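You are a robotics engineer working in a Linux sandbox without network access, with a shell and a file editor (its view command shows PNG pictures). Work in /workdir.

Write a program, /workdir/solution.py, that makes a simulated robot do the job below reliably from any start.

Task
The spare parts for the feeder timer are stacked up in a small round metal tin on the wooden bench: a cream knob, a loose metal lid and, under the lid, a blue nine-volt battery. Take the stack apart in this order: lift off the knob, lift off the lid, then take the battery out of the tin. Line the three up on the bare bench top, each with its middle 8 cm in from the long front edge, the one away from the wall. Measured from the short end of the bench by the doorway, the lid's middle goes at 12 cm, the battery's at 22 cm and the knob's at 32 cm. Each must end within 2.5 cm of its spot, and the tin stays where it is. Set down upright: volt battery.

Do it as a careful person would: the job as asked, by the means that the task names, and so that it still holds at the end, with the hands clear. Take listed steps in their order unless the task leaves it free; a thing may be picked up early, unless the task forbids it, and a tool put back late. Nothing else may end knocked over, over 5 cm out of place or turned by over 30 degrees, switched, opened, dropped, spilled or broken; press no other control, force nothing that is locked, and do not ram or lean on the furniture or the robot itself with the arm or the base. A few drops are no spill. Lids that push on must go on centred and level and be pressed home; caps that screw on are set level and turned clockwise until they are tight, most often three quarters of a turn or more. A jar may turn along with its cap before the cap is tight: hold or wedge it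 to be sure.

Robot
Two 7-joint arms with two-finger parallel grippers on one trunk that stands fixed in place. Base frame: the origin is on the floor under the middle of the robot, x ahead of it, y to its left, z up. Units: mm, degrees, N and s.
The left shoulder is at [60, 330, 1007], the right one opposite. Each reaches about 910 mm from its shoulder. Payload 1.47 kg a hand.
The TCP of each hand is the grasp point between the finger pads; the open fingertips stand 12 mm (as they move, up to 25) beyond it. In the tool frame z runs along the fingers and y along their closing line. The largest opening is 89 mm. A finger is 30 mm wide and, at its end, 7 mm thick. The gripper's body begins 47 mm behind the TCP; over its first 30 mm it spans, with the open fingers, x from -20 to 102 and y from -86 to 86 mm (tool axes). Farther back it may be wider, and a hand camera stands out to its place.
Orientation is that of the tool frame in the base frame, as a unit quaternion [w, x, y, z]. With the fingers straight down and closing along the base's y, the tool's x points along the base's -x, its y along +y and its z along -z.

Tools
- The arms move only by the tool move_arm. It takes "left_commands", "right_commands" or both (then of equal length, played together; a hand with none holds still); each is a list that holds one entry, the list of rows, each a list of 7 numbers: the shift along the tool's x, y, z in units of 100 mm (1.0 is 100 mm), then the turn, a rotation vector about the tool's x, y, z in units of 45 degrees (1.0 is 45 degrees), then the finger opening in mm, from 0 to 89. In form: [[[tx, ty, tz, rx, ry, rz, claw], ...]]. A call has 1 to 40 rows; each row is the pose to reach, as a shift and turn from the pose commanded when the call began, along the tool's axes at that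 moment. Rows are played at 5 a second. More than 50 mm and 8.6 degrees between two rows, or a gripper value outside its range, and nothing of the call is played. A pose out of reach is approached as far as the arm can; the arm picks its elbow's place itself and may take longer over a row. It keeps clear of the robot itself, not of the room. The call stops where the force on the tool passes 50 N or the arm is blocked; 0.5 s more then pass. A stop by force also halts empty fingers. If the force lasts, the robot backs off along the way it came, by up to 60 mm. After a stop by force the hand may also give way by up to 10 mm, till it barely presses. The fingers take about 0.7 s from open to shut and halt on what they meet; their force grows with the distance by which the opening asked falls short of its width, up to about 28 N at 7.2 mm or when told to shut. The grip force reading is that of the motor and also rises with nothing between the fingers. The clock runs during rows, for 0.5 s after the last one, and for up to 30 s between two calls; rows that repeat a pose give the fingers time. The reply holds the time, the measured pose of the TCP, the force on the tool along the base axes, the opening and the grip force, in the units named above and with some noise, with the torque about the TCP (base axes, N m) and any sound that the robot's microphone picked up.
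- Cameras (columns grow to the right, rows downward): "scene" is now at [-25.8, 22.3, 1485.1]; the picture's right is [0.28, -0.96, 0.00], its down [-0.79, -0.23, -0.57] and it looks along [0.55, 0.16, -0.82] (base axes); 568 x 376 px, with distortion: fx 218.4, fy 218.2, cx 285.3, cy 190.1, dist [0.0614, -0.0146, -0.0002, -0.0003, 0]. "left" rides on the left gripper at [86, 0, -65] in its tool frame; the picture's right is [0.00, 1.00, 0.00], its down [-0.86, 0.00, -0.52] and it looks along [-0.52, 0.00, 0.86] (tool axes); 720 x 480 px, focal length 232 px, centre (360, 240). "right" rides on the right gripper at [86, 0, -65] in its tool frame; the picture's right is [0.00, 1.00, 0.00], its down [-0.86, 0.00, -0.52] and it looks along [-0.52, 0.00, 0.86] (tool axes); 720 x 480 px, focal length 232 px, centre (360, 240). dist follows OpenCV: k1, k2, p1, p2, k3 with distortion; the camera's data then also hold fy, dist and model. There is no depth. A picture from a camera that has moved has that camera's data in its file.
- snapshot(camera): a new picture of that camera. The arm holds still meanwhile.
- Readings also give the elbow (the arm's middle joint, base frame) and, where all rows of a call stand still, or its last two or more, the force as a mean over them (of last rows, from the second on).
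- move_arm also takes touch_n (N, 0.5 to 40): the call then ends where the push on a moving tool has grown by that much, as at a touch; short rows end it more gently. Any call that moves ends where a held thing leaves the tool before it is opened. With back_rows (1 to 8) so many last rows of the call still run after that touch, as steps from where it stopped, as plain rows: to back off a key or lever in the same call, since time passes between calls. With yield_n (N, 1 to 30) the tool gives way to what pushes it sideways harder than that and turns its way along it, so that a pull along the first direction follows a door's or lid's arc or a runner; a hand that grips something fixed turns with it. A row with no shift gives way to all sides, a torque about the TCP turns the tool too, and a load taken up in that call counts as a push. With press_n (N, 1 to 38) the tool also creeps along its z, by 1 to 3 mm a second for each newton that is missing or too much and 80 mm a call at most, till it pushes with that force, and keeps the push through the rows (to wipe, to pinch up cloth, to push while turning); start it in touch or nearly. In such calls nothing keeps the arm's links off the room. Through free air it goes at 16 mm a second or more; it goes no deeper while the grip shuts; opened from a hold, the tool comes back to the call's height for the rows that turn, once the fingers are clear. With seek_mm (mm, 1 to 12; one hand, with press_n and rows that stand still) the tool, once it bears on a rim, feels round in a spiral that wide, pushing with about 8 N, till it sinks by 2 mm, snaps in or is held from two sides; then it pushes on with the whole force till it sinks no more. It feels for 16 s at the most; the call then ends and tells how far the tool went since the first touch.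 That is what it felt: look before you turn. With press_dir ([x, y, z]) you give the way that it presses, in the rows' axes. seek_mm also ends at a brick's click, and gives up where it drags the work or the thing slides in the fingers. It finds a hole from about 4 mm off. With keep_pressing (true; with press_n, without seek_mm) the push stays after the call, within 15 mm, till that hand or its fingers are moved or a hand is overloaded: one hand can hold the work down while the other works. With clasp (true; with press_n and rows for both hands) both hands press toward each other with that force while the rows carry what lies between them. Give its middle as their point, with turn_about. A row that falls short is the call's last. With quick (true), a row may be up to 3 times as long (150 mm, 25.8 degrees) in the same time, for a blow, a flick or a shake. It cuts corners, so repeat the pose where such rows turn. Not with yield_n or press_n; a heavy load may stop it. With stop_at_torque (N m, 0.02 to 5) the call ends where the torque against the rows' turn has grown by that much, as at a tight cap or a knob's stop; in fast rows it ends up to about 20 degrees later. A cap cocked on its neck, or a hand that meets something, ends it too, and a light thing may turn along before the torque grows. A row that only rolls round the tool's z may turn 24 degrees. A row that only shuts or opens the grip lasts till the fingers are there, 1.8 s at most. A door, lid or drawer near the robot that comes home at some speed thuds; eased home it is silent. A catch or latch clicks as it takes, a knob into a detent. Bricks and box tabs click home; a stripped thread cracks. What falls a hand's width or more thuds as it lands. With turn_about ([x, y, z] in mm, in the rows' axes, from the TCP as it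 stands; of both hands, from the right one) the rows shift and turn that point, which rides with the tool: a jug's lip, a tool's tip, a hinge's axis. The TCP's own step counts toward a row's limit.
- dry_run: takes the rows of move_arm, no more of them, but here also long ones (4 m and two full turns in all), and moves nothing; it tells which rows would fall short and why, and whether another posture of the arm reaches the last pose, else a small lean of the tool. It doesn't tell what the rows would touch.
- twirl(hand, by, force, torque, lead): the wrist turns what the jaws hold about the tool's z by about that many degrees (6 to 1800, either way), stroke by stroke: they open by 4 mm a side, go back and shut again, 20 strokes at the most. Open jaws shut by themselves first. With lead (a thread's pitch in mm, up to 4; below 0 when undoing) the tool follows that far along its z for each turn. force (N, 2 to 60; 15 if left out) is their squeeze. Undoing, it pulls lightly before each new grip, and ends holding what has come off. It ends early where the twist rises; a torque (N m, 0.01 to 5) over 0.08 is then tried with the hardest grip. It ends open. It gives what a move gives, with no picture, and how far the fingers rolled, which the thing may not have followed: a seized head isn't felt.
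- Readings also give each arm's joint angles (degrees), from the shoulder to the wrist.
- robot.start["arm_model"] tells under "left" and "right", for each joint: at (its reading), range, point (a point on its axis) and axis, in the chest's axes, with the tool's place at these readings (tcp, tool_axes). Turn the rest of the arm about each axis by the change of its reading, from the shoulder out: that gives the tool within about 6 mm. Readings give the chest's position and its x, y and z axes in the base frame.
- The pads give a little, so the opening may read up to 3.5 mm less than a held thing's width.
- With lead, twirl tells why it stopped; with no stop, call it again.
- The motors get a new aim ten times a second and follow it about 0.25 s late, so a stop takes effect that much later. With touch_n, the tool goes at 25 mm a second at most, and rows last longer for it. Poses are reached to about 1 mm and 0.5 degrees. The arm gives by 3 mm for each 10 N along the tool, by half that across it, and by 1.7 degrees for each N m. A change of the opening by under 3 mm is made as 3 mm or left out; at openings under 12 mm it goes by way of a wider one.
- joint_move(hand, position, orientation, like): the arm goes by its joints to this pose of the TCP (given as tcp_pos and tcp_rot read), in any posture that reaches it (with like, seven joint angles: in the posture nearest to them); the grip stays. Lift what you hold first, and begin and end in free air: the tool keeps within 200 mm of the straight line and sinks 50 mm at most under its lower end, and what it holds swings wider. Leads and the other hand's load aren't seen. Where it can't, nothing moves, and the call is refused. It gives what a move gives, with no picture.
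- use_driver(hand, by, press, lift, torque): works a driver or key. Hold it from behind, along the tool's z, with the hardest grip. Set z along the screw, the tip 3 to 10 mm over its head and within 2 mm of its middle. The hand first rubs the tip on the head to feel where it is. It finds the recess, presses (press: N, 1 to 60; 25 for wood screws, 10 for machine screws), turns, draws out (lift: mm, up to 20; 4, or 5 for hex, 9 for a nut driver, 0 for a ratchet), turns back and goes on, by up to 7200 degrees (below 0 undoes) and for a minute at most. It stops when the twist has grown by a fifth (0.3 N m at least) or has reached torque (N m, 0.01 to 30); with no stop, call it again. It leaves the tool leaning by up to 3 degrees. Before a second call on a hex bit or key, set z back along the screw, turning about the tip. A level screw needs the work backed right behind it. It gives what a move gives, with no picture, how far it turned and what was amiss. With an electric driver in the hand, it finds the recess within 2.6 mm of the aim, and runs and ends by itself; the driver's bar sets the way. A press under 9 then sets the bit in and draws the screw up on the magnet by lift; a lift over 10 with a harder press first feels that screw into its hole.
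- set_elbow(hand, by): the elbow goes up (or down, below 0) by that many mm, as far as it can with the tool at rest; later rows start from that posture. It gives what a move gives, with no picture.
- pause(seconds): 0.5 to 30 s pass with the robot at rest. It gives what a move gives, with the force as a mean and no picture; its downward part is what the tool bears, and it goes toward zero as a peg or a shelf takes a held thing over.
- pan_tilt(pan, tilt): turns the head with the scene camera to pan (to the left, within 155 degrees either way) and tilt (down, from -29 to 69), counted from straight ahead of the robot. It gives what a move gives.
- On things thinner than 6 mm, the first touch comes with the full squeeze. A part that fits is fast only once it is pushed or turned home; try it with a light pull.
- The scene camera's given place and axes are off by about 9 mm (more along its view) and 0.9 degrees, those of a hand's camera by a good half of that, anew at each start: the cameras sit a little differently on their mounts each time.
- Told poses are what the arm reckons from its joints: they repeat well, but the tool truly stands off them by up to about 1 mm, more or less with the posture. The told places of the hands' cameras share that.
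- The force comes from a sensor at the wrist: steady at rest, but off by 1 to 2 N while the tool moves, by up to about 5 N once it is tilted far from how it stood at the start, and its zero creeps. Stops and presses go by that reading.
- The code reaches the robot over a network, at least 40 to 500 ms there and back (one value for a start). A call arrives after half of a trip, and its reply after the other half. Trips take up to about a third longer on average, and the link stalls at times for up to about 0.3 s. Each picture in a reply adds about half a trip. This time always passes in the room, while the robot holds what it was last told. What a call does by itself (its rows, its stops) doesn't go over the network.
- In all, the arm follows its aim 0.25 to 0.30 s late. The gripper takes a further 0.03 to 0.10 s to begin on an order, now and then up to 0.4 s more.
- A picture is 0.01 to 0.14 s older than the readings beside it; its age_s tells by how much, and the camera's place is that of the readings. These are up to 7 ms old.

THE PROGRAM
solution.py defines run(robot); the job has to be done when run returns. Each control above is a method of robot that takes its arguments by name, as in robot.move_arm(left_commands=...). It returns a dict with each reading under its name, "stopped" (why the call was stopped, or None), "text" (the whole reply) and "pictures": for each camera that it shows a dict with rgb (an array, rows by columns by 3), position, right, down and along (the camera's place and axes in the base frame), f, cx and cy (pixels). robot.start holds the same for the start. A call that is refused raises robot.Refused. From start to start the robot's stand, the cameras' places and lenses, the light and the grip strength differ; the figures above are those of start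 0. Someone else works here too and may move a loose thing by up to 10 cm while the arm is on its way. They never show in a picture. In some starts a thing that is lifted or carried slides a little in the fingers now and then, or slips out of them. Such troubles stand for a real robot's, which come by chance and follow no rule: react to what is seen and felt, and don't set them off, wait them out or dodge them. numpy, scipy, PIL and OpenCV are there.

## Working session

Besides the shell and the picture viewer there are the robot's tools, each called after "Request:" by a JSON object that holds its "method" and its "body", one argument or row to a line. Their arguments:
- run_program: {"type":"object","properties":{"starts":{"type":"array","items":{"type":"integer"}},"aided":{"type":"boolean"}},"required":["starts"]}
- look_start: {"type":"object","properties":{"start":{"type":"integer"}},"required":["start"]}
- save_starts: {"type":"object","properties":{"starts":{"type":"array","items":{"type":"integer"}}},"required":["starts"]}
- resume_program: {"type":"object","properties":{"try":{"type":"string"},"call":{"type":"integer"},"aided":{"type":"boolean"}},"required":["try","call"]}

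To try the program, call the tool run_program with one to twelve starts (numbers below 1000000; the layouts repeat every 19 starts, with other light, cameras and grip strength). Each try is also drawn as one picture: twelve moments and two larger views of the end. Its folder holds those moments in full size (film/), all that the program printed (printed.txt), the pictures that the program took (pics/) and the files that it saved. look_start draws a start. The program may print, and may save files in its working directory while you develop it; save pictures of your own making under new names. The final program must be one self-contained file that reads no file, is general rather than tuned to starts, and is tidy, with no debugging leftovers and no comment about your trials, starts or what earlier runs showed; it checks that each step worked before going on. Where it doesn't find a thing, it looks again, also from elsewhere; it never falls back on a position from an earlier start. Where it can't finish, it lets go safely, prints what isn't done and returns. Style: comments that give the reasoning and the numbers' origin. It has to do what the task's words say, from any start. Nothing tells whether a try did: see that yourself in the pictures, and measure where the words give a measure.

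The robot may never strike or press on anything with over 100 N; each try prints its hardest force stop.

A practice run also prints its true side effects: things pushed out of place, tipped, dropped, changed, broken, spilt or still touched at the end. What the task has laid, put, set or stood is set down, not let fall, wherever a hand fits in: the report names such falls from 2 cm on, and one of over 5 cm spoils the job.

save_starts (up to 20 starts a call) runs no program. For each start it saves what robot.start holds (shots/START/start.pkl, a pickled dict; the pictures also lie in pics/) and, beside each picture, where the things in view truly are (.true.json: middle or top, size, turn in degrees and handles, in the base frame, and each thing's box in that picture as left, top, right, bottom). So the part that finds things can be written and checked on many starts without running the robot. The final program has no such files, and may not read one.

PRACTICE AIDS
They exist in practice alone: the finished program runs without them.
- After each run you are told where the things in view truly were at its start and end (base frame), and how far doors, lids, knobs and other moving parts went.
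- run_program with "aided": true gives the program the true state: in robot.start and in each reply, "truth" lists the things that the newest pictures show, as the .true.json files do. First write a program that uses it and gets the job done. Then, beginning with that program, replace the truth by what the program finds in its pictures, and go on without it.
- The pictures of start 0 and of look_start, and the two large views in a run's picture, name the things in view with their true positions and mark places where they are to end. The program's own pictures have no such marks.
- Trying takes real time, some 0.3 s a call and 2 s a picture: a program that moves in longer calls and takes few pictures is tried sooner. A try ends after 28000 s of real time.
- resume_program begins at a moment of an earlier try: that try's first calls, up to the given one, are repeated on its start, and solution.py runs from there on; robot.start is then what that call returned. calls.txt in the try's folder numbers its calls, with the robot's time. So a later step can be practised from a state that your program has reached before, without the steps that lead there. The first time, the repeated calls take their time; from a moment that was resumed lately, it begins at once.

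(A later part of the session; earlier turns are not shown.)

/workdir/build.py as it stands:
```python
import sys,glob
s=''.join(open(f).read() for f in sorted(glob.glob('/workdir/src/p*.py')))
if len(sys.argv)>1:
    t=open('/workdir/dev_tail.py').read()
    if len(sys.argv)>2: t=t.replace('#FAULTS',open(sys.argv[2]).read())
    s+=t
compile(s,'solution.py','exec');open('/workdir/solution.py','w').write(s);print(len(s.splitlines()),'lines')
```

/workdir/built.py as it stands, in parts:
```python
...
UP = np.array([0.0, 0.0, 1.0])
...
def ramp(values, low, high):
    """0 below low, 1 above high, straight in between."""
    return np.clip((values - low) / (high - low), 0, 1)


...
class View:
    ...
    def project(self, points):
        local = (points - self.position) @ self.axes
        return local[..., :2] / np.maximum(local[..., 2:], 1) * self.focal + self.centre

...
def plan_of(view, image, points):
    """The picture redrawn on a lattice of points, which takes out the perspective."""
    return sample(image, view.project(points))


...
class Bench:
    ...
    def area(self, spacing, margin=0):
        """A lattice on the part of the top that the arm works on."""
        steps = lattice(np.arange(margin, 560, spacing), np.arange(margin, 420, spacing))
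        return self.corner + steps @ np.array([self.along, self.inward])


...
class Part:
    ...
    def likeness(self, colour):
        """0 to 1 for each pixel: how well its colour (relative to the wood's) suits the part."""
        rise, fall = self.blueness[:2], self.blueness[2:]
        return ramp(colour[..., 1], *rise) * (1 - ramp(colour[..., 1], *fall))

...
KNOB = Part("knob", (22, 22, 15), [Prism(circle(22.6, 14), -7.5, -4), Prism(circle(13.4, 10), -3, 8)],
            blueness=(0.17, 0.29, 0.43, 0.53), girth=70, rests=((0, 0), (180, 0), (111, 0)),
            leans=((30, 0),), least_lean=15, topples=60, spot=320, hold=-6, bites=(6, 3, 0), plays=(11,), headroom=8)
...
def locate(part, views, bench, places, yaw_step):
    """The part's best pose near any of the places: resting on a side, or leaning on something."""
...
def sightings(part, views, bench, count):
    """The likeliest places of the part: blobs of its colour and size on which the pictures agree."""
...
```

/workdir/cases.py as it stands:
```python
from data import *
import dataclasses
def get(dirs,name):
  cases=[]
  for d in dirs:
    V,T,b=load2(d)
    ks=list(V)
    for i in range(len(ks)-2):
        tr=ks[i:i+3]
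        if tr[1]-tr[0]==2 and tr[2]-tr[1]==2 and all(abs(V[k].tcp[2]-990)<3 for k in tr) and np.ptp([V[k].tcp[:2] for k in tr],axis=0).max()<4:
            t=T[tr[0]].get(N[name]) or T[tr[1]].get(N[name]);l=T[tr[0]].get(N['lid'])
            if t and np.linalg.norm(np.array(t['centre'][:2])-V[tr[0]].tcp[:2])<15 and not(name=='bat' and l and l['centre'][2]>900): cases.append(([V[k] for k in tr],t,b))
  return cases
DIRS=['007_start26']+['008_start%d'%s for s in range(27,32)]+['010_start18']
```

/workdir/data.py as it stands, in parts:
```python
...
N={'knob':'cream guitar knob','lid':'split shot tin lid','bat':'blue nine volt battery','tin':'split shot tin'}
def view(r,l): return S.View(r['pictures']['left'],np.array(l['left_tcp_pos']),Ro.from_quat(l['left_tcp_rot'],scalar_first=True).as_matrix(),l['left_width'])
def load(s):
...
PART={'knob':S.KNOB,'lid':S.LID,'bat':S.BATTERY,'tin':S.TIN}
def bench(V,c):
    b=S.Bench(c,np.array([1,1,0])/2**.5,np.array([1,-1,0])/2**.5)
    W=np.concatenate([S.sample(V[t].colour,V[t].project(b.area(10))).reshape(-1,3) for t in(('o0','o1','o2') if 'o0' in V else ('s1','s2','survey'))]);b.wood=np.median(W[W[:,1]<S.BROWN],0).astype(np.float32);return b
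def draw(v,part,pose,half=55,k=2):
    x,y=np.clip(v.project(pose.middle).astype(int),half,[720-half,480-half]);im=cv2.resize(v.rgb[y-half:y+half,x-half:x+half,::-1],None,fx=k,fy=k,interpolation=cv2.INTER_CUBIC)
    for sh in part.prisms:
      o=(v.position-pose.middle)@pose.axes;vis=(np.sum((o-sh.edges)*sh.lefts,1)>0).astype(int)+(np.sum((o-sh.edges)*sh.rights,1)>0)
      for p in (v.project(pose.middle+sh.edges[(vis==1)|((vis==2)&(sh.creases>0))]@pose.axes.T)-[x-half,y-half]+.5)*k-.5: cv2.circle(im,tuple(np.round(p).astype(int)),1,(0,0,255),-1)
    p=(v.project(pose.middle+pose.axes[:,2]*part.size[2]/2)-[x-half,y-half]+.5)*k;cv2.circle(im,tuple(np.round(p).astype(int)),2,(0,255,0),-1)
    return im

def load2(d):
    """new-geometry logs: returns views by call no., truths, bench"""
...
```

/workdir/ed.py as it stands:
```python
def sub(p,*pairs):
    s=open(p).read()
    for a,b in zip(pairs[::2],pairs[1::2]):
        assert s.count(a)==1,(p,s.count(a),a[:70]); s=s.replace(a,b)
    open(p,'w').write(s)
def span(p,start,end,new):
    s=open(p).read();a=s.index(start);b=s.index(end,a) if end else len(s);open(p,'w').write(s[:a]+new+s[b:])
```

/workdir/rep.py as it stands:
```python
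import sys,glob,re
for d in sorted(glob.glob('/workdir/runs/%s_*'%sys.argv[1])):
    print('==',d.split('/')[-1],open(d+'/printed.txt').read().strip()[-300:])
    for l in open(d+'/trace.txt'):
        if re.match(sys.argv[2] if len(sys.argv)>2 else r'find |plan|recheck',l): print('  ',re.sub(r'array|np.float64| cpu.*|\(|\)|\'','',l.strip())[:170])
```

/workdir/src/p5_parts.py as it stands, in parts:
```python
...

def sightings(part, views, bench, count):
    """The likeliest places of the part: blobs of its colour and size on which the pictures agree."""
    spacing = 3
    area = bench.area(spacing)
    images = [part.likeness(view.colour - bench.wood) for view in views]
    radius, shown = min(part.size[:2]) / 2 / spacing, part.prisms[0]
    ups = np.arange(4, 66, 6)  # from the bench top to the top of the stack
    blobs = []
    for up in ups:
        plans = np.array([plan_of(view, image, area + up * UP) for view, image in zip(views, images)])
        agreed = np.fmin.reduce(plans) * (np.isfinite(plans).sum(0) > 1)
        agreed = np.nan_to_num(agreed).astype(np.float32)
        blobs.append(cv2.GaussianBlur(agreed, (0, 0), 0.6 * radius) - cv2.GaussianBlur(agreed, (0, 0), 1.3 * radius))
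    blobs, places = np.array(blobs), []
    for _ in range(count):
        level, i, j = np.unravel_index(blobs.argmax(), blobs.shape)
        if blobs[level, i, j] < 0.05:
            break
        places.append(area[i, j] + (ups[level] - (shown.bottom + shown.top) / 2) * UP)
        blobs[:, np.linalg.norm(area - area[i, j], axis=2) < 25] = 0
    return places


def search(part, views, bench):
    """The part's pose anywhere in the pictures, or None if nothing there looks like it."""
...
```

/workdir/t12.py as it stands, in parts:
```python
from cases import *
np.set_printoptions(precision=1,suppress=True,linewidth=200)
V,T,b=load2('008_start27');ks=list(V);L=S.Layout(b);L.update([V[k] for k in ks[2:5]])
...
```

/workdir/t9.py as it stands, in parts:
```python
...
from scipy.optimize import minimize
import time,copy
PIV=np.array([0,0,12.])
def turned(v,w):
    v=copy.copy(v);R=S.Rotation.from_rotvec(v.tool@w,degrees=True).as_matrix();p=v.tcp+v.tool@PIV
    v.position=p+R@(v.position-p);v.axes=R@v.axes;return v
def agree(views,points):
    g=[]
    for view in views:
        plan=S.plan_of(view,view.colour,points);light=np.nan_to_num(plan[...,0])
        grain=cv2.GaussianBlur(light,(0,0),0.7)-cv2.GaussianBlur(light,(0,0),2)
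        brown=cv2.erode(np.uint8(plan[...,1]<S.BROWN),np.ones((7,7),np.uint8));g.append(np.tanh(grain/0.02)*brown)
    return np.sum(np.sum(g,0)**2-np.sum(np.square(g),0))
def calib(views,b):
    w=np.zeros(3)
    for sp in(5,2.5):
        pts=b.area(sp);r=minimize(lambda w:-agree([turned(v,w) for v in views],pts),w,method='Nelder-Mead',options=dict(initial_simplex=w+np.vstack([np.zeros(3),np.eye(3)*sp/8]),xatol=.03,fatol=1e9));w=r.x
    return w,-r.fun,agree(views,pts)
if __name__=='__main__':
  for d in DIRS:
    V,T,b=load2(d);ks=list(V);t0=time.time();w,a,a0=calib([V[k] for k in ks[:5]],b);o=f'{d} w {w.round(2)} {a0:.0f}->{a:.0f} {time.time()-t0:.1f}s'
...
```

Request:
{"method": "resume_program", "body": {
  "try": "runs/005_start17",
  "call": 67,
  "aided": true
}}

```text
start 17: the program ran to its end; ended at 310 s after 79 calls; force stops 0; side effects: nine volt tipped; guitar parts cabinet item tipped; line tin lid was dropped, not set down; picture: runs/012_start17/film.png
truly, at the start (base frame, mm): cream guitar knob middle [587.0, 21.0, 939.0], turned 45.0 degrees; archery bench top [1075.0, 339.0, 880.0], turned 45.0 degrees; split shot tin lid middle [587.0, 21.0, 925.0], turned 45.0 degrees; blue nine volt battery middle [587.0, 21.0, 906.0], turned 45.0 degrees; split shot tin middle [587.0, 21.0, 895.0], turned 45.0 degrees; grain scale tare button middle [464.0, -120.0, 902.0], slid to -0.0 (shut 0.0, open 3.0); grain scale power button middle [516.0, -68.0, 902.0], slid to -0.0 (shut 0.0, open 3.0); grain scale middle [523.0, -127.0, 889.0], turned -135.0 degrees; feeder run time dial middle [623.0, -192.0, 915.0], turned to 0.0 degrees (shut 0.0, open 180.0); feeder spinner plate middle [700.0, -219.0, 997.0], turned to 0.0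 degrees (shut 0.0, open 360.0); game feeder timer test button middle [678.0, -141.0, 910.0], slid to -0.0 (shut 0.0, open 3.0); game feeder timer middle [700.0, -219.0, 930.0], turned -135.0 degrees; red memory card middle [678.0, 175.0, 881.0], turned -125.0 degrees
truly, at the end (base frame, mm): cream guitar knob middle [568.0, 169.0, 889.0], turned 146.0 degrees; split shot tin lid middle [510.0, -6.0, 886.0], turned -164.0 degrees; blue nine volt battery middle [595.0, 20.0, 910.0], turned 112.0 degrees; split shot tin middle [587.0, 21.0, 895.0], turned 46.0 degrees; red memory card middle [678.0, 175.0, 881.0], turned -125.0 degrees; blue memory card middle [730.0, 213.0, 881.0], turned -145.0 degrees; card viewer erase button middle [753.0, 88.0, 908.0], slid to -0.0 (shut 0.0, open 3.0); card viewer next button middle [785.0, 120.0, 908.0], slid to -0.0 (shut 0.0, open 3.0); grain scale power button middle [516.0, -68.0, 902.0], slid to -0.0 (shut 0.0, open 3.0); card viewer power button middle [817.0, 152.0, 908.0], slid to -0.0 (shut 0.0, open 3.0); card viewer middle [806.0, 99.0, 898.0], turned -135.0 degrees; grain scale middle [523.0, -127.0, 889.0], turned -135.0 degrees; grain scale tare button middle [464.0, -120.0, 902.0], slid to -0.0 (shut 0.0, open 3.0); game feeder timer test button middle [678.0, -141.0, 910.0], slid to -0.0 (shut 0.0, open 3.0); box call paddle middle [846.0, 365.0, 919.0], turned to 0.0 degrees (shut 0.0, open 46.0); feeder run time dial middle [623.0, -192.0, 915.0], turned to 0.0 degrees (shut 0.0, open 180.0)
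truly, parts that move: grain scale tare button slides from 0 (shut) to 3 (open) mm: -0 at the start, -0 to -0 on the way, -0 at the end; grain scale power button slides from 0 (shut) to 3 (open) mm: -0 at the start, -0 to -0 on the way, -0 at the end; feeder run time dial turns from 0 (shut) to 180 (open) degrees: 0 at the start, 0 to 0 on the way, 0 at the end; feeder spinner plate turns from 0 (shut) to 360 (open) degrees: 0 at the start, 0 to 0 on the way, 0 at the end; game feeder timer test button slides from 0 (shut) to 3 (open) mm: -0 at the start, -0 to -0 on the way, -0 at the end; card viewer erase button slides from 0 (shut) to 3 (open) mm: -0 at the start, -0 to -0 on the way, -0 at the end; card viewer next button slides from 0 (shut) to 3 (open) mm: -0 at the start, -0 to -0 on the way, -0 at the end; card viewer power button slides from 0 (shut) to 3 (open) mm: -0 at the start, -0 to -0 on the way, -0 at the end
Not finished: the knob was not found. Not lined up: knob, lid, battery.
K179
```

Request:
{"method": "resume_program", "body": {
  "try": "runs/005_start19",
  "call": 67,
  "aided": true
}}

```text
start 19: the program ran to its end; ended at 267 s after 98 calls; force stops 0; side effects: none; picture: runs/013_start19/film.png
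truly, at the start (base frame, mm): cream guitar knob middle [658.0, 21.0, 939.0], turned 45.0 degrees; archery bench top [1146.0, 339.0, 880.0], turned 45.0 degrees; split shot tin lid middle [658.0, 21.0, 925.0], turned 45.0 degrees; blue nine volt battery middle [658.0, 21.0, 906.0], turned 45.0 degrees; split shot tin middle [658.0, 21.0, 895.0], turned 45.0 degrees; grain scale tare button middle [535.0, -120.0, 902.0], slid to -0.0 (shut 0.0, open 3.0); grain scale power button middle [587.0, -68.0, 902.0], slid to -0.0 (shut 0.0, open 3.0); grain scale middle [594.0, -127.0, 889.0], turned -135.0 degrees; feeder run time dial middle [694.0, -192.0, 915.0], turned to 0.0 degrees (shut 0.0, open 180.0); feeder spinner plate middle [771.0, -219.0, 997.0], turned to 0.0 degrees (shut 0.0, open 360.0)
truly, at the end (base frame, mm): cream guitar knob middle [634.0, 168.0, 887.0], turned 8.0 degrees; split shot tin lid middle [496.0, 28.0, 886.0], turned 38.0 degrees; blue nine volt battery middle [567.0, 97.0, 902.0], turned 45.0 degrees; split shot tin middle [653.0, 14.0, 895.0], turned 41.0 degrees; grain scale power button middle [587.0, -68.0, 902.0], slid to -0.0 (shut 0.0, open 3.0); red memory card middle [749.0, 175.0, 881.0], turned -125.0 degrees; grain scale tare button middle [535.0, -120.0, 902.0], slid to -0.0 (shut 0.0, open 3.0); grain scale middle [594.0, -127.0, 889.0], turned -135.0 degrees; blue memory card middle [801.0, 213.0, 881.0], turned -145.0 degrees; game feeder timer test button middle [749.0, -141.0, 910.0], slid to -0.0 (shut 0.0, open 3.0); card viewer middle [877.0, 99.0, 898.0], turned -135.0 degrees; feeder run time dial middle [694.0, -192.0, 915.0], turned to 0.0 degrees (shut 0.0, open 180.0); feeder spinner plate middle [771.0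, -219.0, 997.0], turned to 0.0 degrees (shut 0.0, open 360.0); game feeder timer middle [771.0, -219.0, 930.0], turned -135.0 degrees; box call paddle middle [917.0, 365.0, 919.0], turned to 0.0 degrees (shut 0.0, open 46.0)
truly, parts that move: grain scale tare button slides from 0 (shut) to 3 (open) mm: -0 at the start, -0 to -0 on the way, -0 at the end; grain scale power button slides from 0 (shut) to 3 (open) mm: -0 at the start, -0 to -0 on the way, -0 at the end; feeder run time dial turns from 0 (shut) to 180 (open) degrees: 0 at the start, 0 to 0 on the way, 0 at the end; feeder spinner plate turns from 0 (shut) to 360 (open) degrees: 0 at the start, 0 to 0 on the way, 0 at the end; game feeder timer test button slides from 0 (shut) to 3 (open) mm: -0 at the start, -0 to -0 on the way, -0 at the end; card viewer erase button slides from 0 (shut) to 3 (open) mm: -0 at the start, -0 to -0 on the way, -0 at the end; card viewer next button slides from 0 (shut) to 3 (open) mm: -0 at the start, -0 to -0 on the way, -0 at the end; card viewer power button slides from 0 (shut) to 3 (open) mm: -0 at the start, -0 to -0 on the way, -0 at the end
K111 L B48
```

Request:
{"method": "resume_program", "body": {
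  "try": "runs/005_start15",
  "call": 67,
  "aided": true
}}

```text
start 15: the program ran to its end; ended at 277 s after 94 calls; force stops 0; side effects: none; picture: runs/014_start15/film.png
truly, at the start (base frame, mm): cream guitar knob middle [622.0, -14.0, 939.0], turned 45.0 degrees; archery bench top [1110.0, 304.0, 880.0], turned 45.0 degrees; split shot tin lid middle [622.0, -14.0, 925.0], turned 45.0 degrees; split shot tin middle [622.0, -14.0, 895.0], turned 45.0 degrees; grain scale tare button middle [499.0, -156.0, 902.0], slid to -0.0 (shut 0.0, open 3.0); grain scale power button middle [552.0, -103.0, 902.0], slid to -0.0 (shut 0.0, open 3.0); grain scale middle [559.0, -163.0, 889.0], turned -135.0 degrees; feeder run time dial middle [659.0, -228.0, 915.0], turned to 0.0 degrees (shut 0.0, open 180.0); feeder spinner plate middle [735.0, -255.0, 997.0], turned to 0.0 degrees (shut 0.0, open 360.0); game feeder timer test button middle [713.0, -176.0, 910.0], slid to -0.0 (shut 0.0, open 3.0)
truly, at the end (base frame, mm): cream guitar knob middle [603.0, 133.0, 887.0], turned 164.0 degrees; split shot tin lid middle [462.0, -9.0, 886.0], turned 85.0 degrees; blue nine volt battery middle [534.0, 68.0, 902.0], turned 75.0 degrees; split shot tin middle [622.0, -14.0, 895.0], turned 45.0 degrees; grain scale power button middle [552.0, -103.0, 902.0], slid to -0.0 (shut 0.0, open 3.0); red memory card middle [713.0, 139.0, 881.0], turned -125.0 degrees; grain scale tare button middle [499.0, -156.0, 902.0], slid to -0.0 (shut 0.0, open 3.0); grain scale middle [559.0, -163.0, 889.0], turned -135.0 degrees; blue memory card middle [766.0, 178.0, 881.0], turned -145.0 degrees; game feeder timer test button middle [713.0, -176.0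, 910.0], slid to -0.0 (shut 0.0, open 3.0); card viewer middle [841.0, 63.0, 898.0], turned -135.0 degrees; feeder run time dial middle [659.0, -228.0, 915.0], turned to 0.0 degrees (shut 0.0, open 180.0); feeder spinner plate middle [735.0, -255.0, 997.0], turned to 0.0 degrees (shut 0.0, open 360.0); game feeder timer middle [735.0, -255.0, 930.0], turned -135.0 degrees; box call paddle middle [882.0, 330.0, 919.0], turned to 0.0 degrees (shut 0.0, open 46.0)
truly, parts that move: grain scale tare button slides from 0 (shut) to 3 (open) mm: -0 at the start, -0 to -0 on the way, -0 at the end; grain scale power button slides from 0 (shut) to 3 (open) mm: -0 at the start, -0 to -0 on the way, -0 at the end; feeder run time dial turns from 0 (shut) to 180 (open) degrees: 0 at the start, 0 to 0 on the way, 0 at the end; feeder spinner plate turns from 0 (shut) to 360 (open) degrees: 0 at the start, 0 to 0 on the way, 0 at the end; game feeder timer test button slides from 0 (shut) to 3 (open) mm: -0 at the start, -0 to -0 on the way, -0 at the end; card viewer erase button slides from 0 (shut) to 3 (open) mm: -0 at the start, -0 to -0 on the way, -0 at the end; card viewer next button slides from 0 (shut) to 3 (open) mm: -0 at the start, -0 to -0 on the way, -0 at the end; card viewer power button slides from 0 (shut) to 3 (open) mm: -0 at the start, -0 to -0 on the way, -0 at the end
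K L B89
```

```bash
cd /workdir; python rep.py 012 'measure|search|plan|find|recheck' | cut -c1-150; cat > t8.py <<'EOF'
from cases import *
np.set_printoptions(precision=1,suppress=True,linewidth=200)
V,T,b=load2('012_start17');ks=list(V);print(ks)
tr=[k for k in ks if T[k].get(N['knob'],{}).get('tilt')==111][:3];vs=[V[k] for k in tr];t=T[tr[0]][N['knob']]
pl=S.sightings(S.KNOB,vs,b,12);print(np.round(pl).tolist(),t)
r=S.locate(S.KNOB,vs,b,[np.array(t['centre'],float)],30);print(r.score,r.tilt,b.wood)
rows=[np.hstack([draw(v,S.KNOB,r,40,4) for v in vs])]
L=[]
for v in vs:
    x,y=v.project(r.middle).astype(int);c=v.colour-b.wood;L.append(cv2.resize(np.uint8(255*np.nan_to_num(S.KNOB.likeness(c))[y-40:y+40,x-40:x+40]),None,fx=4,fy=4));print(c[y-8:y+9:4,x,1],c[y,x-8:x+9:4,1],c[y-30,x,1])
rows.append(np.dstack([np.hstack(L)]*3))
cv2.imwrite('v/a.png',np.vstack(rows))
EOF
sed -i 's/precision=1/precision=2/' t8.py; python t8.py
```

```text
== 012_start17 Not finished: the knob was not found. Not lined up: knob, lid, battery.
K179
   measure_mount_shift [-5.5  4.2  9.9]
   find_bench [284.3,  -0.9, 880. ], 45.25
   measure_mount_turn [ 0.1  0.1 -0.1]
   find_bench [286.4,   0. , 880.5], 45.0
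   search knob [558.4  87.1 889.3] tilt 180 score 0.78 err [0.4 0.1 2.3] true tilt 180
   search knob [558.4  86.8 888.7] tilt 180 score 0.81 err [ 0.4 -0.2  1.7] true tilt 180
   find knob [558.4  86.8 888.7] tilt 180 score 0.81 err [ 0.4 -0.2  1.7] true tilt 180
   search lid [510.3  -6.4 886. ] tilt 0 score 0.73 err [ 0.3 -0.4 -0. ] true tilt 180
   plan cost 5, [559.7,  91.6, 913.5], [255.,   0.,   0.], mid, [-5. ,  0. , 24.8], to, [574.8, 190.4, 903.4], [75., 69.,  0.]
   recheck [0.1 0.4 0. ] score 1.00
   search knob None
   search knob None
   search knob None
   search knob None
   search knob None
   search knob [567.9 169.2 888.9] tilt 111 score 0.85 err [-0.1  0.2 -0.1] true tilt 111
   search knob None
   search knob None
   search knob None
[3, 5, 7, 9, 11, 18, 20, 22, 26, 37, 39, 41, 43, 45, 47, 49, 51, 53, 55, 57, 59, 61, 63, 65, 67, 69, 71, 73, 75, 77]
[[540.0, 256.0, 938.0], [830.0, 21.0, 920.0], [807.0, 31.0, 932.0], [760.0, 44.0, 950.0], [854.0, 10.0, 908.0], [733.0, 93.0, 896.0], [432.0, 148.0, 914.0], [762.0, 123.0, 896.0], [461.0, 178.0, 914.0], [731.0, 121.0, 914.0], [782.0, 27.0, 938.0], [567.0, 169.0, 896.0]] {'name': 'cream guitar knob', 'centre': [568.0, 169.0, 889.0], 'size': [22.0, 22.0, 15.0], 'yaw': 146.0, 'tilt': 111, 'foot_top_z': [871.0, 906.0]}
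0.9084501497313463 111.0 [ 4.8  -0.48  0.06]
[0.33 0.34 0.33 0.16 0.31] [0.33 0.34 0.33 0.31 0.2 ] 0.047578037
[0.23 0.28 0.16 0.26 0.35] [0.35 0.35 0.16 0.34 0.33] -0.02180034
[0.35 0.35 0.36 0.36 0.36] [0.36 0.36 0.36 0.36 0.36] -0.035173237
```

View /workdir/v/a.png

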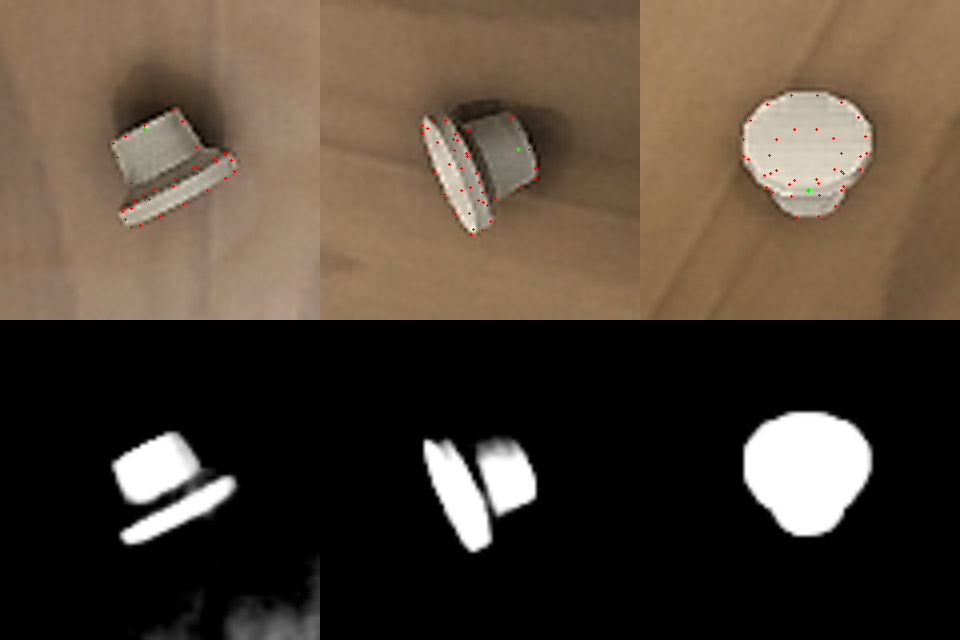

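```bash
cd /workdir && cat > t13.py <<'EOF'
from cases import *
import sys,collections
half=int(sys.argv[1])
def sets():
    for i,s in enumerate(range(14,26)):
        if i%2!=half: continue
        V,T,m,c=load(s);b=bench(V,c)
        for name in('o','e','stack','knob','lid','bat'):
            tr=[name+str(i) for i in range(3)]
            if tr[0] in V: yield f'{s}{name}',[V[k] for k in tr],{**T[tr[0]],**T[tr[1]],**T[tr[2]]},b
    for i,d in enumerate(DIRS+['012_start17','013_start19','014_start15']):
        if i%2!=half: continue
        V,T,b=load2(d);ks=list(V);i=2;n=0
        while i<len(ks)-2:
            tr=ks[i:i+3]
            if tr[1]-tr[0]==2 and tr[2]-tr[1]==2 and np.ptp([V[k].tcp for k in tr],axis=0).max()<8:
                n+=1;i+=3
                if n<14: yield f'{d}@{tr[0]}',[V[k] for k in tr],{**T[tr[0]],**T[tr[1]],**T[tr[2]]},b
            else:i+=1
def sight(part,views,bench,count,close,near,light):
    spacing=3;area=bench.area(spacing)
    images=[part.likeness(v.colour-bench.wood) for v in views]
    if light and part is S.KNOB: images=[im*S.ramp(v.colour[...,0]-bench.wood[0],-1.0,-0.3) for im,v in zip(images,views)]
    radius,shown=min(part.size[:2])/2/spacing,part.prisms[0];ups=np.arange(4,66,6);blobs=[]
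    for up in ups:
        plans=np.array([S.plan_of(v,im,area+up*S.UP) for v,im in zip(views,images)])
        if close==2:
            seen=np.isfinite(plans);bl=np.array([cv2.GaussianBlur(p,(0,0),0.6*radius)-cv2.GaussianBlur(p,(0,0),1.3*radius) for p in np.nan_to_num(plans)])
            blobs.append(np.nan_to_num(np.fmin.reduce(np.where(seen,bl,np.nan)))*(seen.sum(0)>1));continue
        if close: plans=np.array([np.where(np.isfinite(p),cv2.morphologyEx(np.nan_to_num(p),cv2.MORPH_CLOSE,np.ones((3,3))),np.nan) for p in plans])
        agreed=np.nan_to_num(np.fmin.reduce(plans)*(np.isfinite(plans).sum(0)>1)).astype(np.float32)
        blobs.append(cv2.GaussianBlur(agreed,(0,0),0.6*radius)-cv2.GaussianBlur(agreed,(0,0),1.3*radius))
    blobs,places=np.array(blobs),[]
    if near: blobs=blobs/(1+(np.linalg.norm((area-views[0].tcp)[...,:2],axis=2)/near)**2)
    for _ in range(count):
        level,i,j=np.unravel_index(blobs.argmax(),blobs.shape)
        if blobs[level,i,j]<0.02:break
        places.append(area[i,j]+(ups[level]-(shown.bottom+shown.top)/2)*S.UP);blobs[:,np.linalg.norm(area-area[i,j],axis=2)<25]=0
    return places
VAR=[(0,0,0),(1,0,0),(2,0,0),(1,250,0),(2,250,0),(2,250,1)];R=collections.defaultdict(list)
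for tag,vs,T,b in sets():
    for key in('knob','lid','bat'):
        t=T.get(N[key]);l=T.get(N['lid'])
        if not t or t['centre'][2]<800 or (key=='bat' and l and l['centre'][2]>915):continue
        d=np.linalg.norm(np.array(t['centre'][:2])-vs[0].tcp[:2]);wide=vs[0].tcp[2]>1020
        if d>(200 if wide else 130):continue
        rk=[]
        for v in VAR:
            pl=sight(PART[key],vs,b,30,*v);r=[i for i,q in enumerate(pl) if np.linalg.norm(q-t['centre'])<20];rk.append(r[0] if r else 99)
        R[key,'wide' if wide else 'centred' if d<30 else 'off'].append(rk)
for k,r in sorted(R.items()): r=np.array(r);print(k,len(r),'rank>0',(r>0).sum(0),'>5',(r>5).sum(0),'>11',(r>11).sum(0),'>29',(r>29).sum(0))
EOF
(python t13.py 0 > /tmp/a.txt & python t13.py 1 > /tmp/b.txt; wait); cat /tmp/a.txt /tmp/b.txt
```

```text
('bat', 'centred') 12 rank>0 [2 3 6 3 2 2] >5 [0 3 2 3 2 2] >11 [0 3 2 3 2 2] >29 [0 3 2 3 2 2]
('bat', 'off') 24 rank>0 [ 7  8 15  7 12 12] >5 [ 3  7 11  6  9  9] >11 [ 3  7 11  6  9  9] >29 [ 3  7 11  6  9  9]
('bat', 'wide') 11 rank>0 [2 4 3 4 3 3] >5 [2 4 2 4 3 3] >11 [2 4 2 4 3 3] >29 [2 4 2 4 3 3]
('knob', 'centred') 13 rank>0 [10  5  0  4  0  0] >5 [0 0 0 0 0 0] >11 [0 0 0 0 0 0] >29 [0 0 0 0 0 0]
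('knob', 'off') 26 rank>0 [15 12  9  5  1  1] >5 [9 5 0 0 0 0] >11 [2 1 0 0 0 0] >29 [0 0 0 0 0 0]
('knob', 'wide') 19 rank>0 [8 7 9 5 2 2] >5 [6 2 1 0 0 0] >11 [2 0 0 0 0 0] >29 [0 0 0 0 0 0]
('lid', 'centred') 12 rank>0 [3 3 0 0 0 0] >5 [0 0 0 0 0 0] >11 [0 0 0 0 0 0] >29 [0 0 0 0 0 0]
('lid', 'off') 31 rank>0 [9 9 7 1 2 2] >5 [4 5 0 0 0 0] >11 [0 0 0 0 0 0] >29 [0 0 0 0 0 0]
('lid', 'wide') 20 rank>0 [8 8 6 0 0 0] >5 [3 3 0 0 0 0] >11 [0 0 0 0 0 0] >29 [0 0 0 0 0 0]
('bat', 'centred') 9 rank>0 [0 1 4 1 0 0] >5 [0 1 0 1 0 0] >11 [0 1 0 1 0 0] >29 [0 1 0 1 0 0]
('bat', 'off') 21 rank>0 [6 8 8 9 8 8] >5 [4 7 4 7 4 4] >11 [4 7 4 7 4 4] >29 [4 7 4 7 4 4]
('bat', 'wide') 10 rank>0 [6 5 3 5 5 5] >5 [5 4 3 4 3 3] >11 [5 4 3 4 3 3] >29 [5 4 3 4 3 3]
('knob', 'centred') 13 rank>0 [8 3 2 2 0 0] >5 [2 0 0 0 0 0] >11 [0 0 0 0 0 0] >29 [0 0 0 0 0 0]
('knob', 'off') 26 rank>0 [12  8  7  3  2  3] >5 [5 1 2 0 0 0] >11 [1 0 1 0 0 0] >29 [0 0 1 0 0 0]
('knob', 'wide') 19 rank>0 [6 6 2 2 1 1] >5 [2 1 1 0 0 0] >11 [1 0 1 0 0 0] >29 [1 0 0 0 0 0]
('lid', 'centred') 13 rank>0 [3 3 0 0 0 0] >5 [0 0 0 0 0 0] >11 [0 0 0 0 0 0] >29 [0 0 0 0 0 0]
('lid', 'off') 30 rank>0 [8 8 3 1 1 1] >5 [5 5 0 0 0 0] >11 [0 0 0 0 0 0] >29 [0 0 0 0 0 0]
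('lid', 'wide') 18 rank>0 [8 8 6 0 0 0] >5 [1 1 0 0 0 0] >11 [0 0 0 0 0 0] >29 [0 0 0 0 0 0]
```

```bash
cd /workdir && python - <<'EOF'
from ed import *
p='src/p5_parts.py'
span(p,"def sightings(","    for _ in range(count):",'''def sightings(part, views, bench, count):
    """The likeliest places of the part: where every picture shows a blob of its colour and size."""
    spacing = 3
    area = bench.area(spacing)
    images = [part.likeness(view.colour - bench.wood) for view in views]
    radius, shown = min(part.size[:2]) / 2 / spacing, part.prisms[0]
    ups = np.arange(4, 70 - 0.75 * part.size[2], 6)  # from the bench top to as high as it lies in the stack
    blobs = []
    for up in ups:
        plans = np.array([plan_of(view, image, area + up * UP) for view, image in zip(views, images)])
        seen = np.isfinite(plans)
        each = [cv2.GaussianBlur(plan, (0, 0), 0.6 * radius) - cv2.GaussianBlur(plan, (0, 0), 1.3 * radius)
                for plan in np.nan_to_num(plans)]
        blobs.append(np.where(seen.sum(0) > 1, np.where(seen, each, 1).min(0), 0))
    # Far from the hand the pictures see things from one side only, and agree by chance.
    far = np.linalg.norm((area - views[0].tcp)[..., :2], axis=2) / 250
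    blobs, places = np.array(blobs) / (1 + far ** 2), []
''')
sub(p,"blobs[level, i, j] < 0.05","blobs[level, i, j] < 0.02")
s=open('t13.py').read();a=s.index('def sight(');b=s.index('for tag,vs,T,b in sets()')
open('t14.py','w').write(s[:a]+'''
import time
R=collections.defaultdict(list)
for tag,vs,T,b in sets():
    for key in('knob','lid','bat'):
        t=T.get(N[key]);l=T.get(N['lid']);wide=vs[0].tcp[2]>1020
        hidden=key=='bat' and l and l['centre'][2]>915
        d=np.linalg.norm(np.array(t['centre'][:2])-vs[0].tcp[:2]) if t and t['centre'][2]>800 else 999
        if (d>(200 if wide else 130) or hidden) and hash(tag)%3: continue
        p=S.search(PART[key],vs,b);e=np.linalg.norm(p.middle-t['centre']) if p and t else None
        if hidden or d>(200 if wide else 130):
            R[key,'absent/far'].append((p is not None and (e is None or e>10),0,0))
            if p and (e is None or e>10): print(tag,key,'FALSE',p.middle.round(),round(p.score,2),t and t['centre'],flush=True)
            continue
        dt=p and min(abs(p.tilt-t['tilt']),abs(180-p.tilt-t['tilt']) if key!='knob' else 999)
        R[key,'wide' if wide else 'centred' if d<30 else 'off'].append((p is None,p is not None and e>6,p is not None and dt>10))
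        if p is None or e>6 or dt>10: print(tag,key,'d%.0f'%d,'w' if wide else '',p and 'e%.0f s%.2f t%.0f/%d'%(e,p.score,p.tilt,t['tilt']),flush=True)
for k,r in sorted(R.items()): print(k,len(r),'none/off/tilt',np.array(r).sum(0))
''')
EOF
(python t14.py 0 > /tmp/a.txt 2>&1 & python t14.py 1 > /tmp/b.txt 2>&1; wait); cat /tmp/a.txt /tmp/b.txt
```

```text
24lid bat d129  e6 s0.65 t0/0
('bat', 'absent/far') 15 none/off/tilt [0 0 0]
('bat', 'centred') 12 none/off/tilt [0 0 0]
('bat', 'off') 24 none/off/tilt [0 1 0]
('bat', 'wide') 11 none/off/tilt [0 0 0]
('knob', 'absent/far') 11 none/off/tilt [0 0 0]
('knob', 'centred') 13 none/off/tilt [0 0 0]
('knob', 'off') 26 none/off/tilt [0 0 0]
('knob', 'wide') 19 none/off/tilt [0 0 0]
('lid', 'absent/far') 8 none/off/tilt [0 0 0]
('lid', 'centred') 12 none/off/tilt [0 0 0]
('lid', 'off') 31 none/off/tilt [0 0 0]
('lid', 'wide') 20 none/off/tilt [0 0 0]
17knob bat d116  e5 s0.49 t90/41
23bat knob d98  e5 s0.63 t132/111
012_start17@67 bat d167 w e7 s0.47 t90/41
('bat', 'absent/far') 8 none/off/tilt [0 0 0]
('bat', 'centred') 9 none/off/tilt [0 0 0]
('bat', 'off') 21 none/off/tilt [0 0 1]
('bat', 'wide') 10 none/off/tilt [0 1 1]
('knob', 'absent/far') 7 none/off/tilt [0 0 0]
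('knob', 'centred') 13 none/off/tilt [0 0 0]
('knob', 'off') 26 none/off/tilt [0 0 1]
('knob', 'wide') 19 none/off/tilt [0 0 0]
('lid', 'absent/far') 2 none/off/tilt [0 0 0]
('lid', 'centred') 13 none/off/tilt [0 0 0]
('lid', 'off') 30 none/off/tilt [0 0 0]
('lid', 'wide') 18 none/off/tilt [0 0 0]
```

```bash
cd /workdir && python build.py dev
```

```text
1207 lines
```

Request:
{"method": "resume_program", "body": {
  "try": "runs/005_start17",
  "call": 67,
  "aided": true
}}

```text
start 17: the program ran to its end; ended at 369 s after 113 calls; force stops 0; side effects: none; picture: runs/015_start17/film.png
truly, at the start (base frame, mm): cream guitar knob middle [587.0, 21.0, 939.0], turned 45.0 degrees; archery bench top [1075.0, 339.0, 880.0], turned 45.0 degrees; split shot tin lid middle [587.0, 21.0, 925.0], turned 45.0 degrees; blue nine volt battery middle [587.0, 21.0, 906.0], turned 45.0 degrees; split shot tin middle [587.0, 21.0, 895.0], turned 45.0 degrees; grain scale tare button middle [464.0, -120.0, 902.0], slid to -0.0 (shut 0.0, open 3.0); grain scale power button middle [516.0, -68.0, 902.0], slid to -0.0 (shut 0.0, open 3.0); grain scale middle [523.0, -127.0, 889.0], turned -135.0 degrees; feeder run time dial middle [623.0, -192.0, 915.0], turned to 0.0 degrees (shut 0.0, open 180.0); feeder spinner plate middle [700.0, -219.0, 997.0], turned to 0.0 degrees (shut 0.0, open 360.0); game feeder timer test button middle [678.0, -141.0, 910.0], slid to -0.0 (shut 0.0, open 3.0); game feeder timer middle [700.0, -219.0, 930.0], turned -135.0 degrees; red memory card middle [678.0, 175.0, 881.0], turned -125.0 degrees
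truly, at the end (base frame, mm): cream guitar knob middle [568.0, 171.0, 887.0], turned -66.0 degrees; split shot tin lid middle [426.0, 28.0, 886.0], turned -164.0 degrees; blue nine volt battery middle [497.0, 97.0, 902.0], turned 105.0 degrees; split shot tin middle [587.0, 21.0, 895.0], turned 46.0 degrees; grain scale power button middle [516.0, -68.0, 902.0], slid to -0.0 (shut 0.0, open 3.0); red memory card middle [678.0, 175.0, 881.0], turned -125.0 degrees; grain scale tare button middle [464.0, -120.0, 902.0], slid to -0.0 (shut 0.0, open 3.0); grain scale middle [523.0, -127.0, 889.0], turned -135.0 degrees; card viewer erase button middle [753.0, 88.0, 908.0], slid to -0.0 (shut 0.0, open 3.0); blue memory card middle [730.0, 213.0, 881.0], turned -145.0 degrees; card viewer next button middle [785.0, 120.0, 908.0], slid to -0.0 (shut 0.0, open 3.0); game feeder timer test button middle [678.0, -141.0, 910.0], slid to -0.0 (shut 0.0, open 3.0); card viewer middle [806.0, 99.0, 898.0], turned -135.0 degrees; feeder run time dial middle [623.0, -192.0, 915.0], turned to 0.0 degrees (shut 0.0, open 180.0); card viewer power button middle [817.0, 152.0, 908.0], slid to -0.0 (shut 0.0, open 3.0); feeder spinner plate middle [700.0, -219.0, 997.0], turned to 0.0 degrees (shut 0.0, open 360.0)
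truly, parts that move: grain scale tare button slides from 0 (shut) to 3 (open) mm: -0 at the start, -0 to -0 on the way, -0 at the end; grain scale power button slides from 0 (shut) to 3 (open) mm: -0 at the start, -0 to -0 on the way, -0 at the end; feeder run time dial turns from 0 (shut) to 180 (open) degrees: 0 at the start, 0 to 0 on the way, 0 at the end; feeder spinner plate turns from 0 (shut) to 360 (open) degrees: 0 at the start, 0 to 0 on the way, 0 at the end; game feeder timer test button slides from 0 (shut) to 3 (open) mm: -0 at the start, -0 to -0 on the way, -0 at the end; card viewer erase button slides from 0 (shut) to 3 (open) mm: -0 at the start, -0 to -0 on the way, -0 at the end; card viewer next button slides from 0 (shut) to 3 (open) mm: -0 at the start, -0 to -0 on the way, -0 at the end; card viewer power button slides from 0 (shut) to 3 (open) mm: -0 at the start, -0 to -0 on the way, -0 at the end
K179 K111 L B42
```

Request:
{"method": "resume_program", "body": {
  "try": "runs/005_start23",
  "call": 67,
  "aided": true
}}

```text
start 23: the program ran to its end; ended at 334 s after 105 calls; force stops 0; side effects: none; picture: runs/016_start23/film.png
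truly, at the start (base frame, mm): cream guitar knob middle [658.0, 21.0, 939.0], turned 45.0 degrees; archery bench top [1146.0, 339.0, 880.0], turned 45.0 degrees; split shot tin lid middle [658.0, 21.0, 925.0], turned 45.0 degrees; blue nine volt battery middle [658.0, 21.0, 906.0], turned 45.0 degrees; split shot tin middle [658.0, 21.0, 895.0], turned 45.0 degrees; grain scale tare button middle [535.0, -120.0, 902.0], slid to -0.0 (shut 0.0, open 3.0); grain scale power button middle [587.0, -68.0, 902.0], slid to -0.0 (shut 0.0, open 3.0); grain scale middle [594.0, -127.0, 889.0], turned -135.0 degrees; feeder run time dial middle [694.0, -192.0, 915.0], turned to 0.0 degrees (shut 0.0, open 180.0); feeder spinner plate middle [771.0, -219.0, 997.0], turned to 0.0 degrees (shut 0.0, open 360.0); game feeder timer test button middle [749.0, -141.0, 910.0], slid to -0.0 (shut 0.0, open 3.0)
truly, at the end (base frame, mm): cream guitar knob middle [641.0, 174.0, 887.0], turned 31.0 degrees; split shot tin lid middle [498.0, 30.0, 886.0], turned 114.0 degrees; blue nine volt battery middle [569.0, 101.0, 902.0], turned 45.0 degrees; split shot tin middle [658.0, 21.0, 895.0], turned 45.0 degrees; grain scale power button middle [587.0, -68.0, 902.0], slid to -0.0 (shut 0.0, open 3.0); red memory card middle [749.0, 175.0, 881.0], turned -125.0 degrees; grain scale tare button middle [535.0, -120.0, 902.0], slid to -0.0 (shut 0.0, open 3.0); grain scale middle [594.0, -127.0, 889.0], turned -135.0 degrees; card viewer erase button middle [824.0, 88.0, 908.0], slid to -0.0 (shut 0.0, open 3.0); blue memory card middle [801.0, 213.0, 881.0], turned -145.0 degrees; card viewer next button middle [856.0, 120.0, 908.0], slid to -0.0 (shut 0.0, open 3.0); game feeder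 timer test button middle [749.0, -141.0, 910.0], slid to -0.0 (shut 0.0, open 3.0); card viewer middle [877.0, 99.0, 898.0], turned -135.0 degrees; feeder run time dial middle [694.0, -192.0, 915.0], turned to 0.0 degrees (shut 0.0, open 180.0); card viewer power button middle [887.0, 152.0, 908.0], slid to -0.0 (shut 0.0, open 3.0); feeder spinner plate middle [771.0, -219.0, 997.0], turned to 0.0 degrees (shut 0.0, open 360.0)
truly, parts that move: grain scale tare button slides from 0 (shut) to 3 (open) mm: -0 at the start, -0 to -0 on the way, -0 at the end; grain scale power button slides from 0 (shut) to 3 (open) mm: -0 at the start, -0 to -0 on the way, -0 at the end; feeder run time dial turns from 0 (shut) to 180 (open) degrees: 0 at the start, 0 to 0 on the way, 0 at the end; feeder spinner plate turns from 0 (shut) to 360 (open) degrees: 0 at the start, 0 to 0 on the way, 0 at the end; game feeder timer test button slides from 0 (shut) to 3 (open) mm: -0 at the start, -0 to -0 on the way, -0 at the end; fan light switch turns from 0 (shut) to 50 (open) degrees: -0 at the start, -0 to -0 on the way, -0 at the end; card viewer erase button slides from 0 (shut) to 3 (open) mm: -0 at the start, -0 to -0 on the way, -0 at the end; card viewer next button slides from 0 (shut) to 3 (open) mm: -0 at the start, -0 to -0 on the way, -0 at the end
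K110 L B90
```

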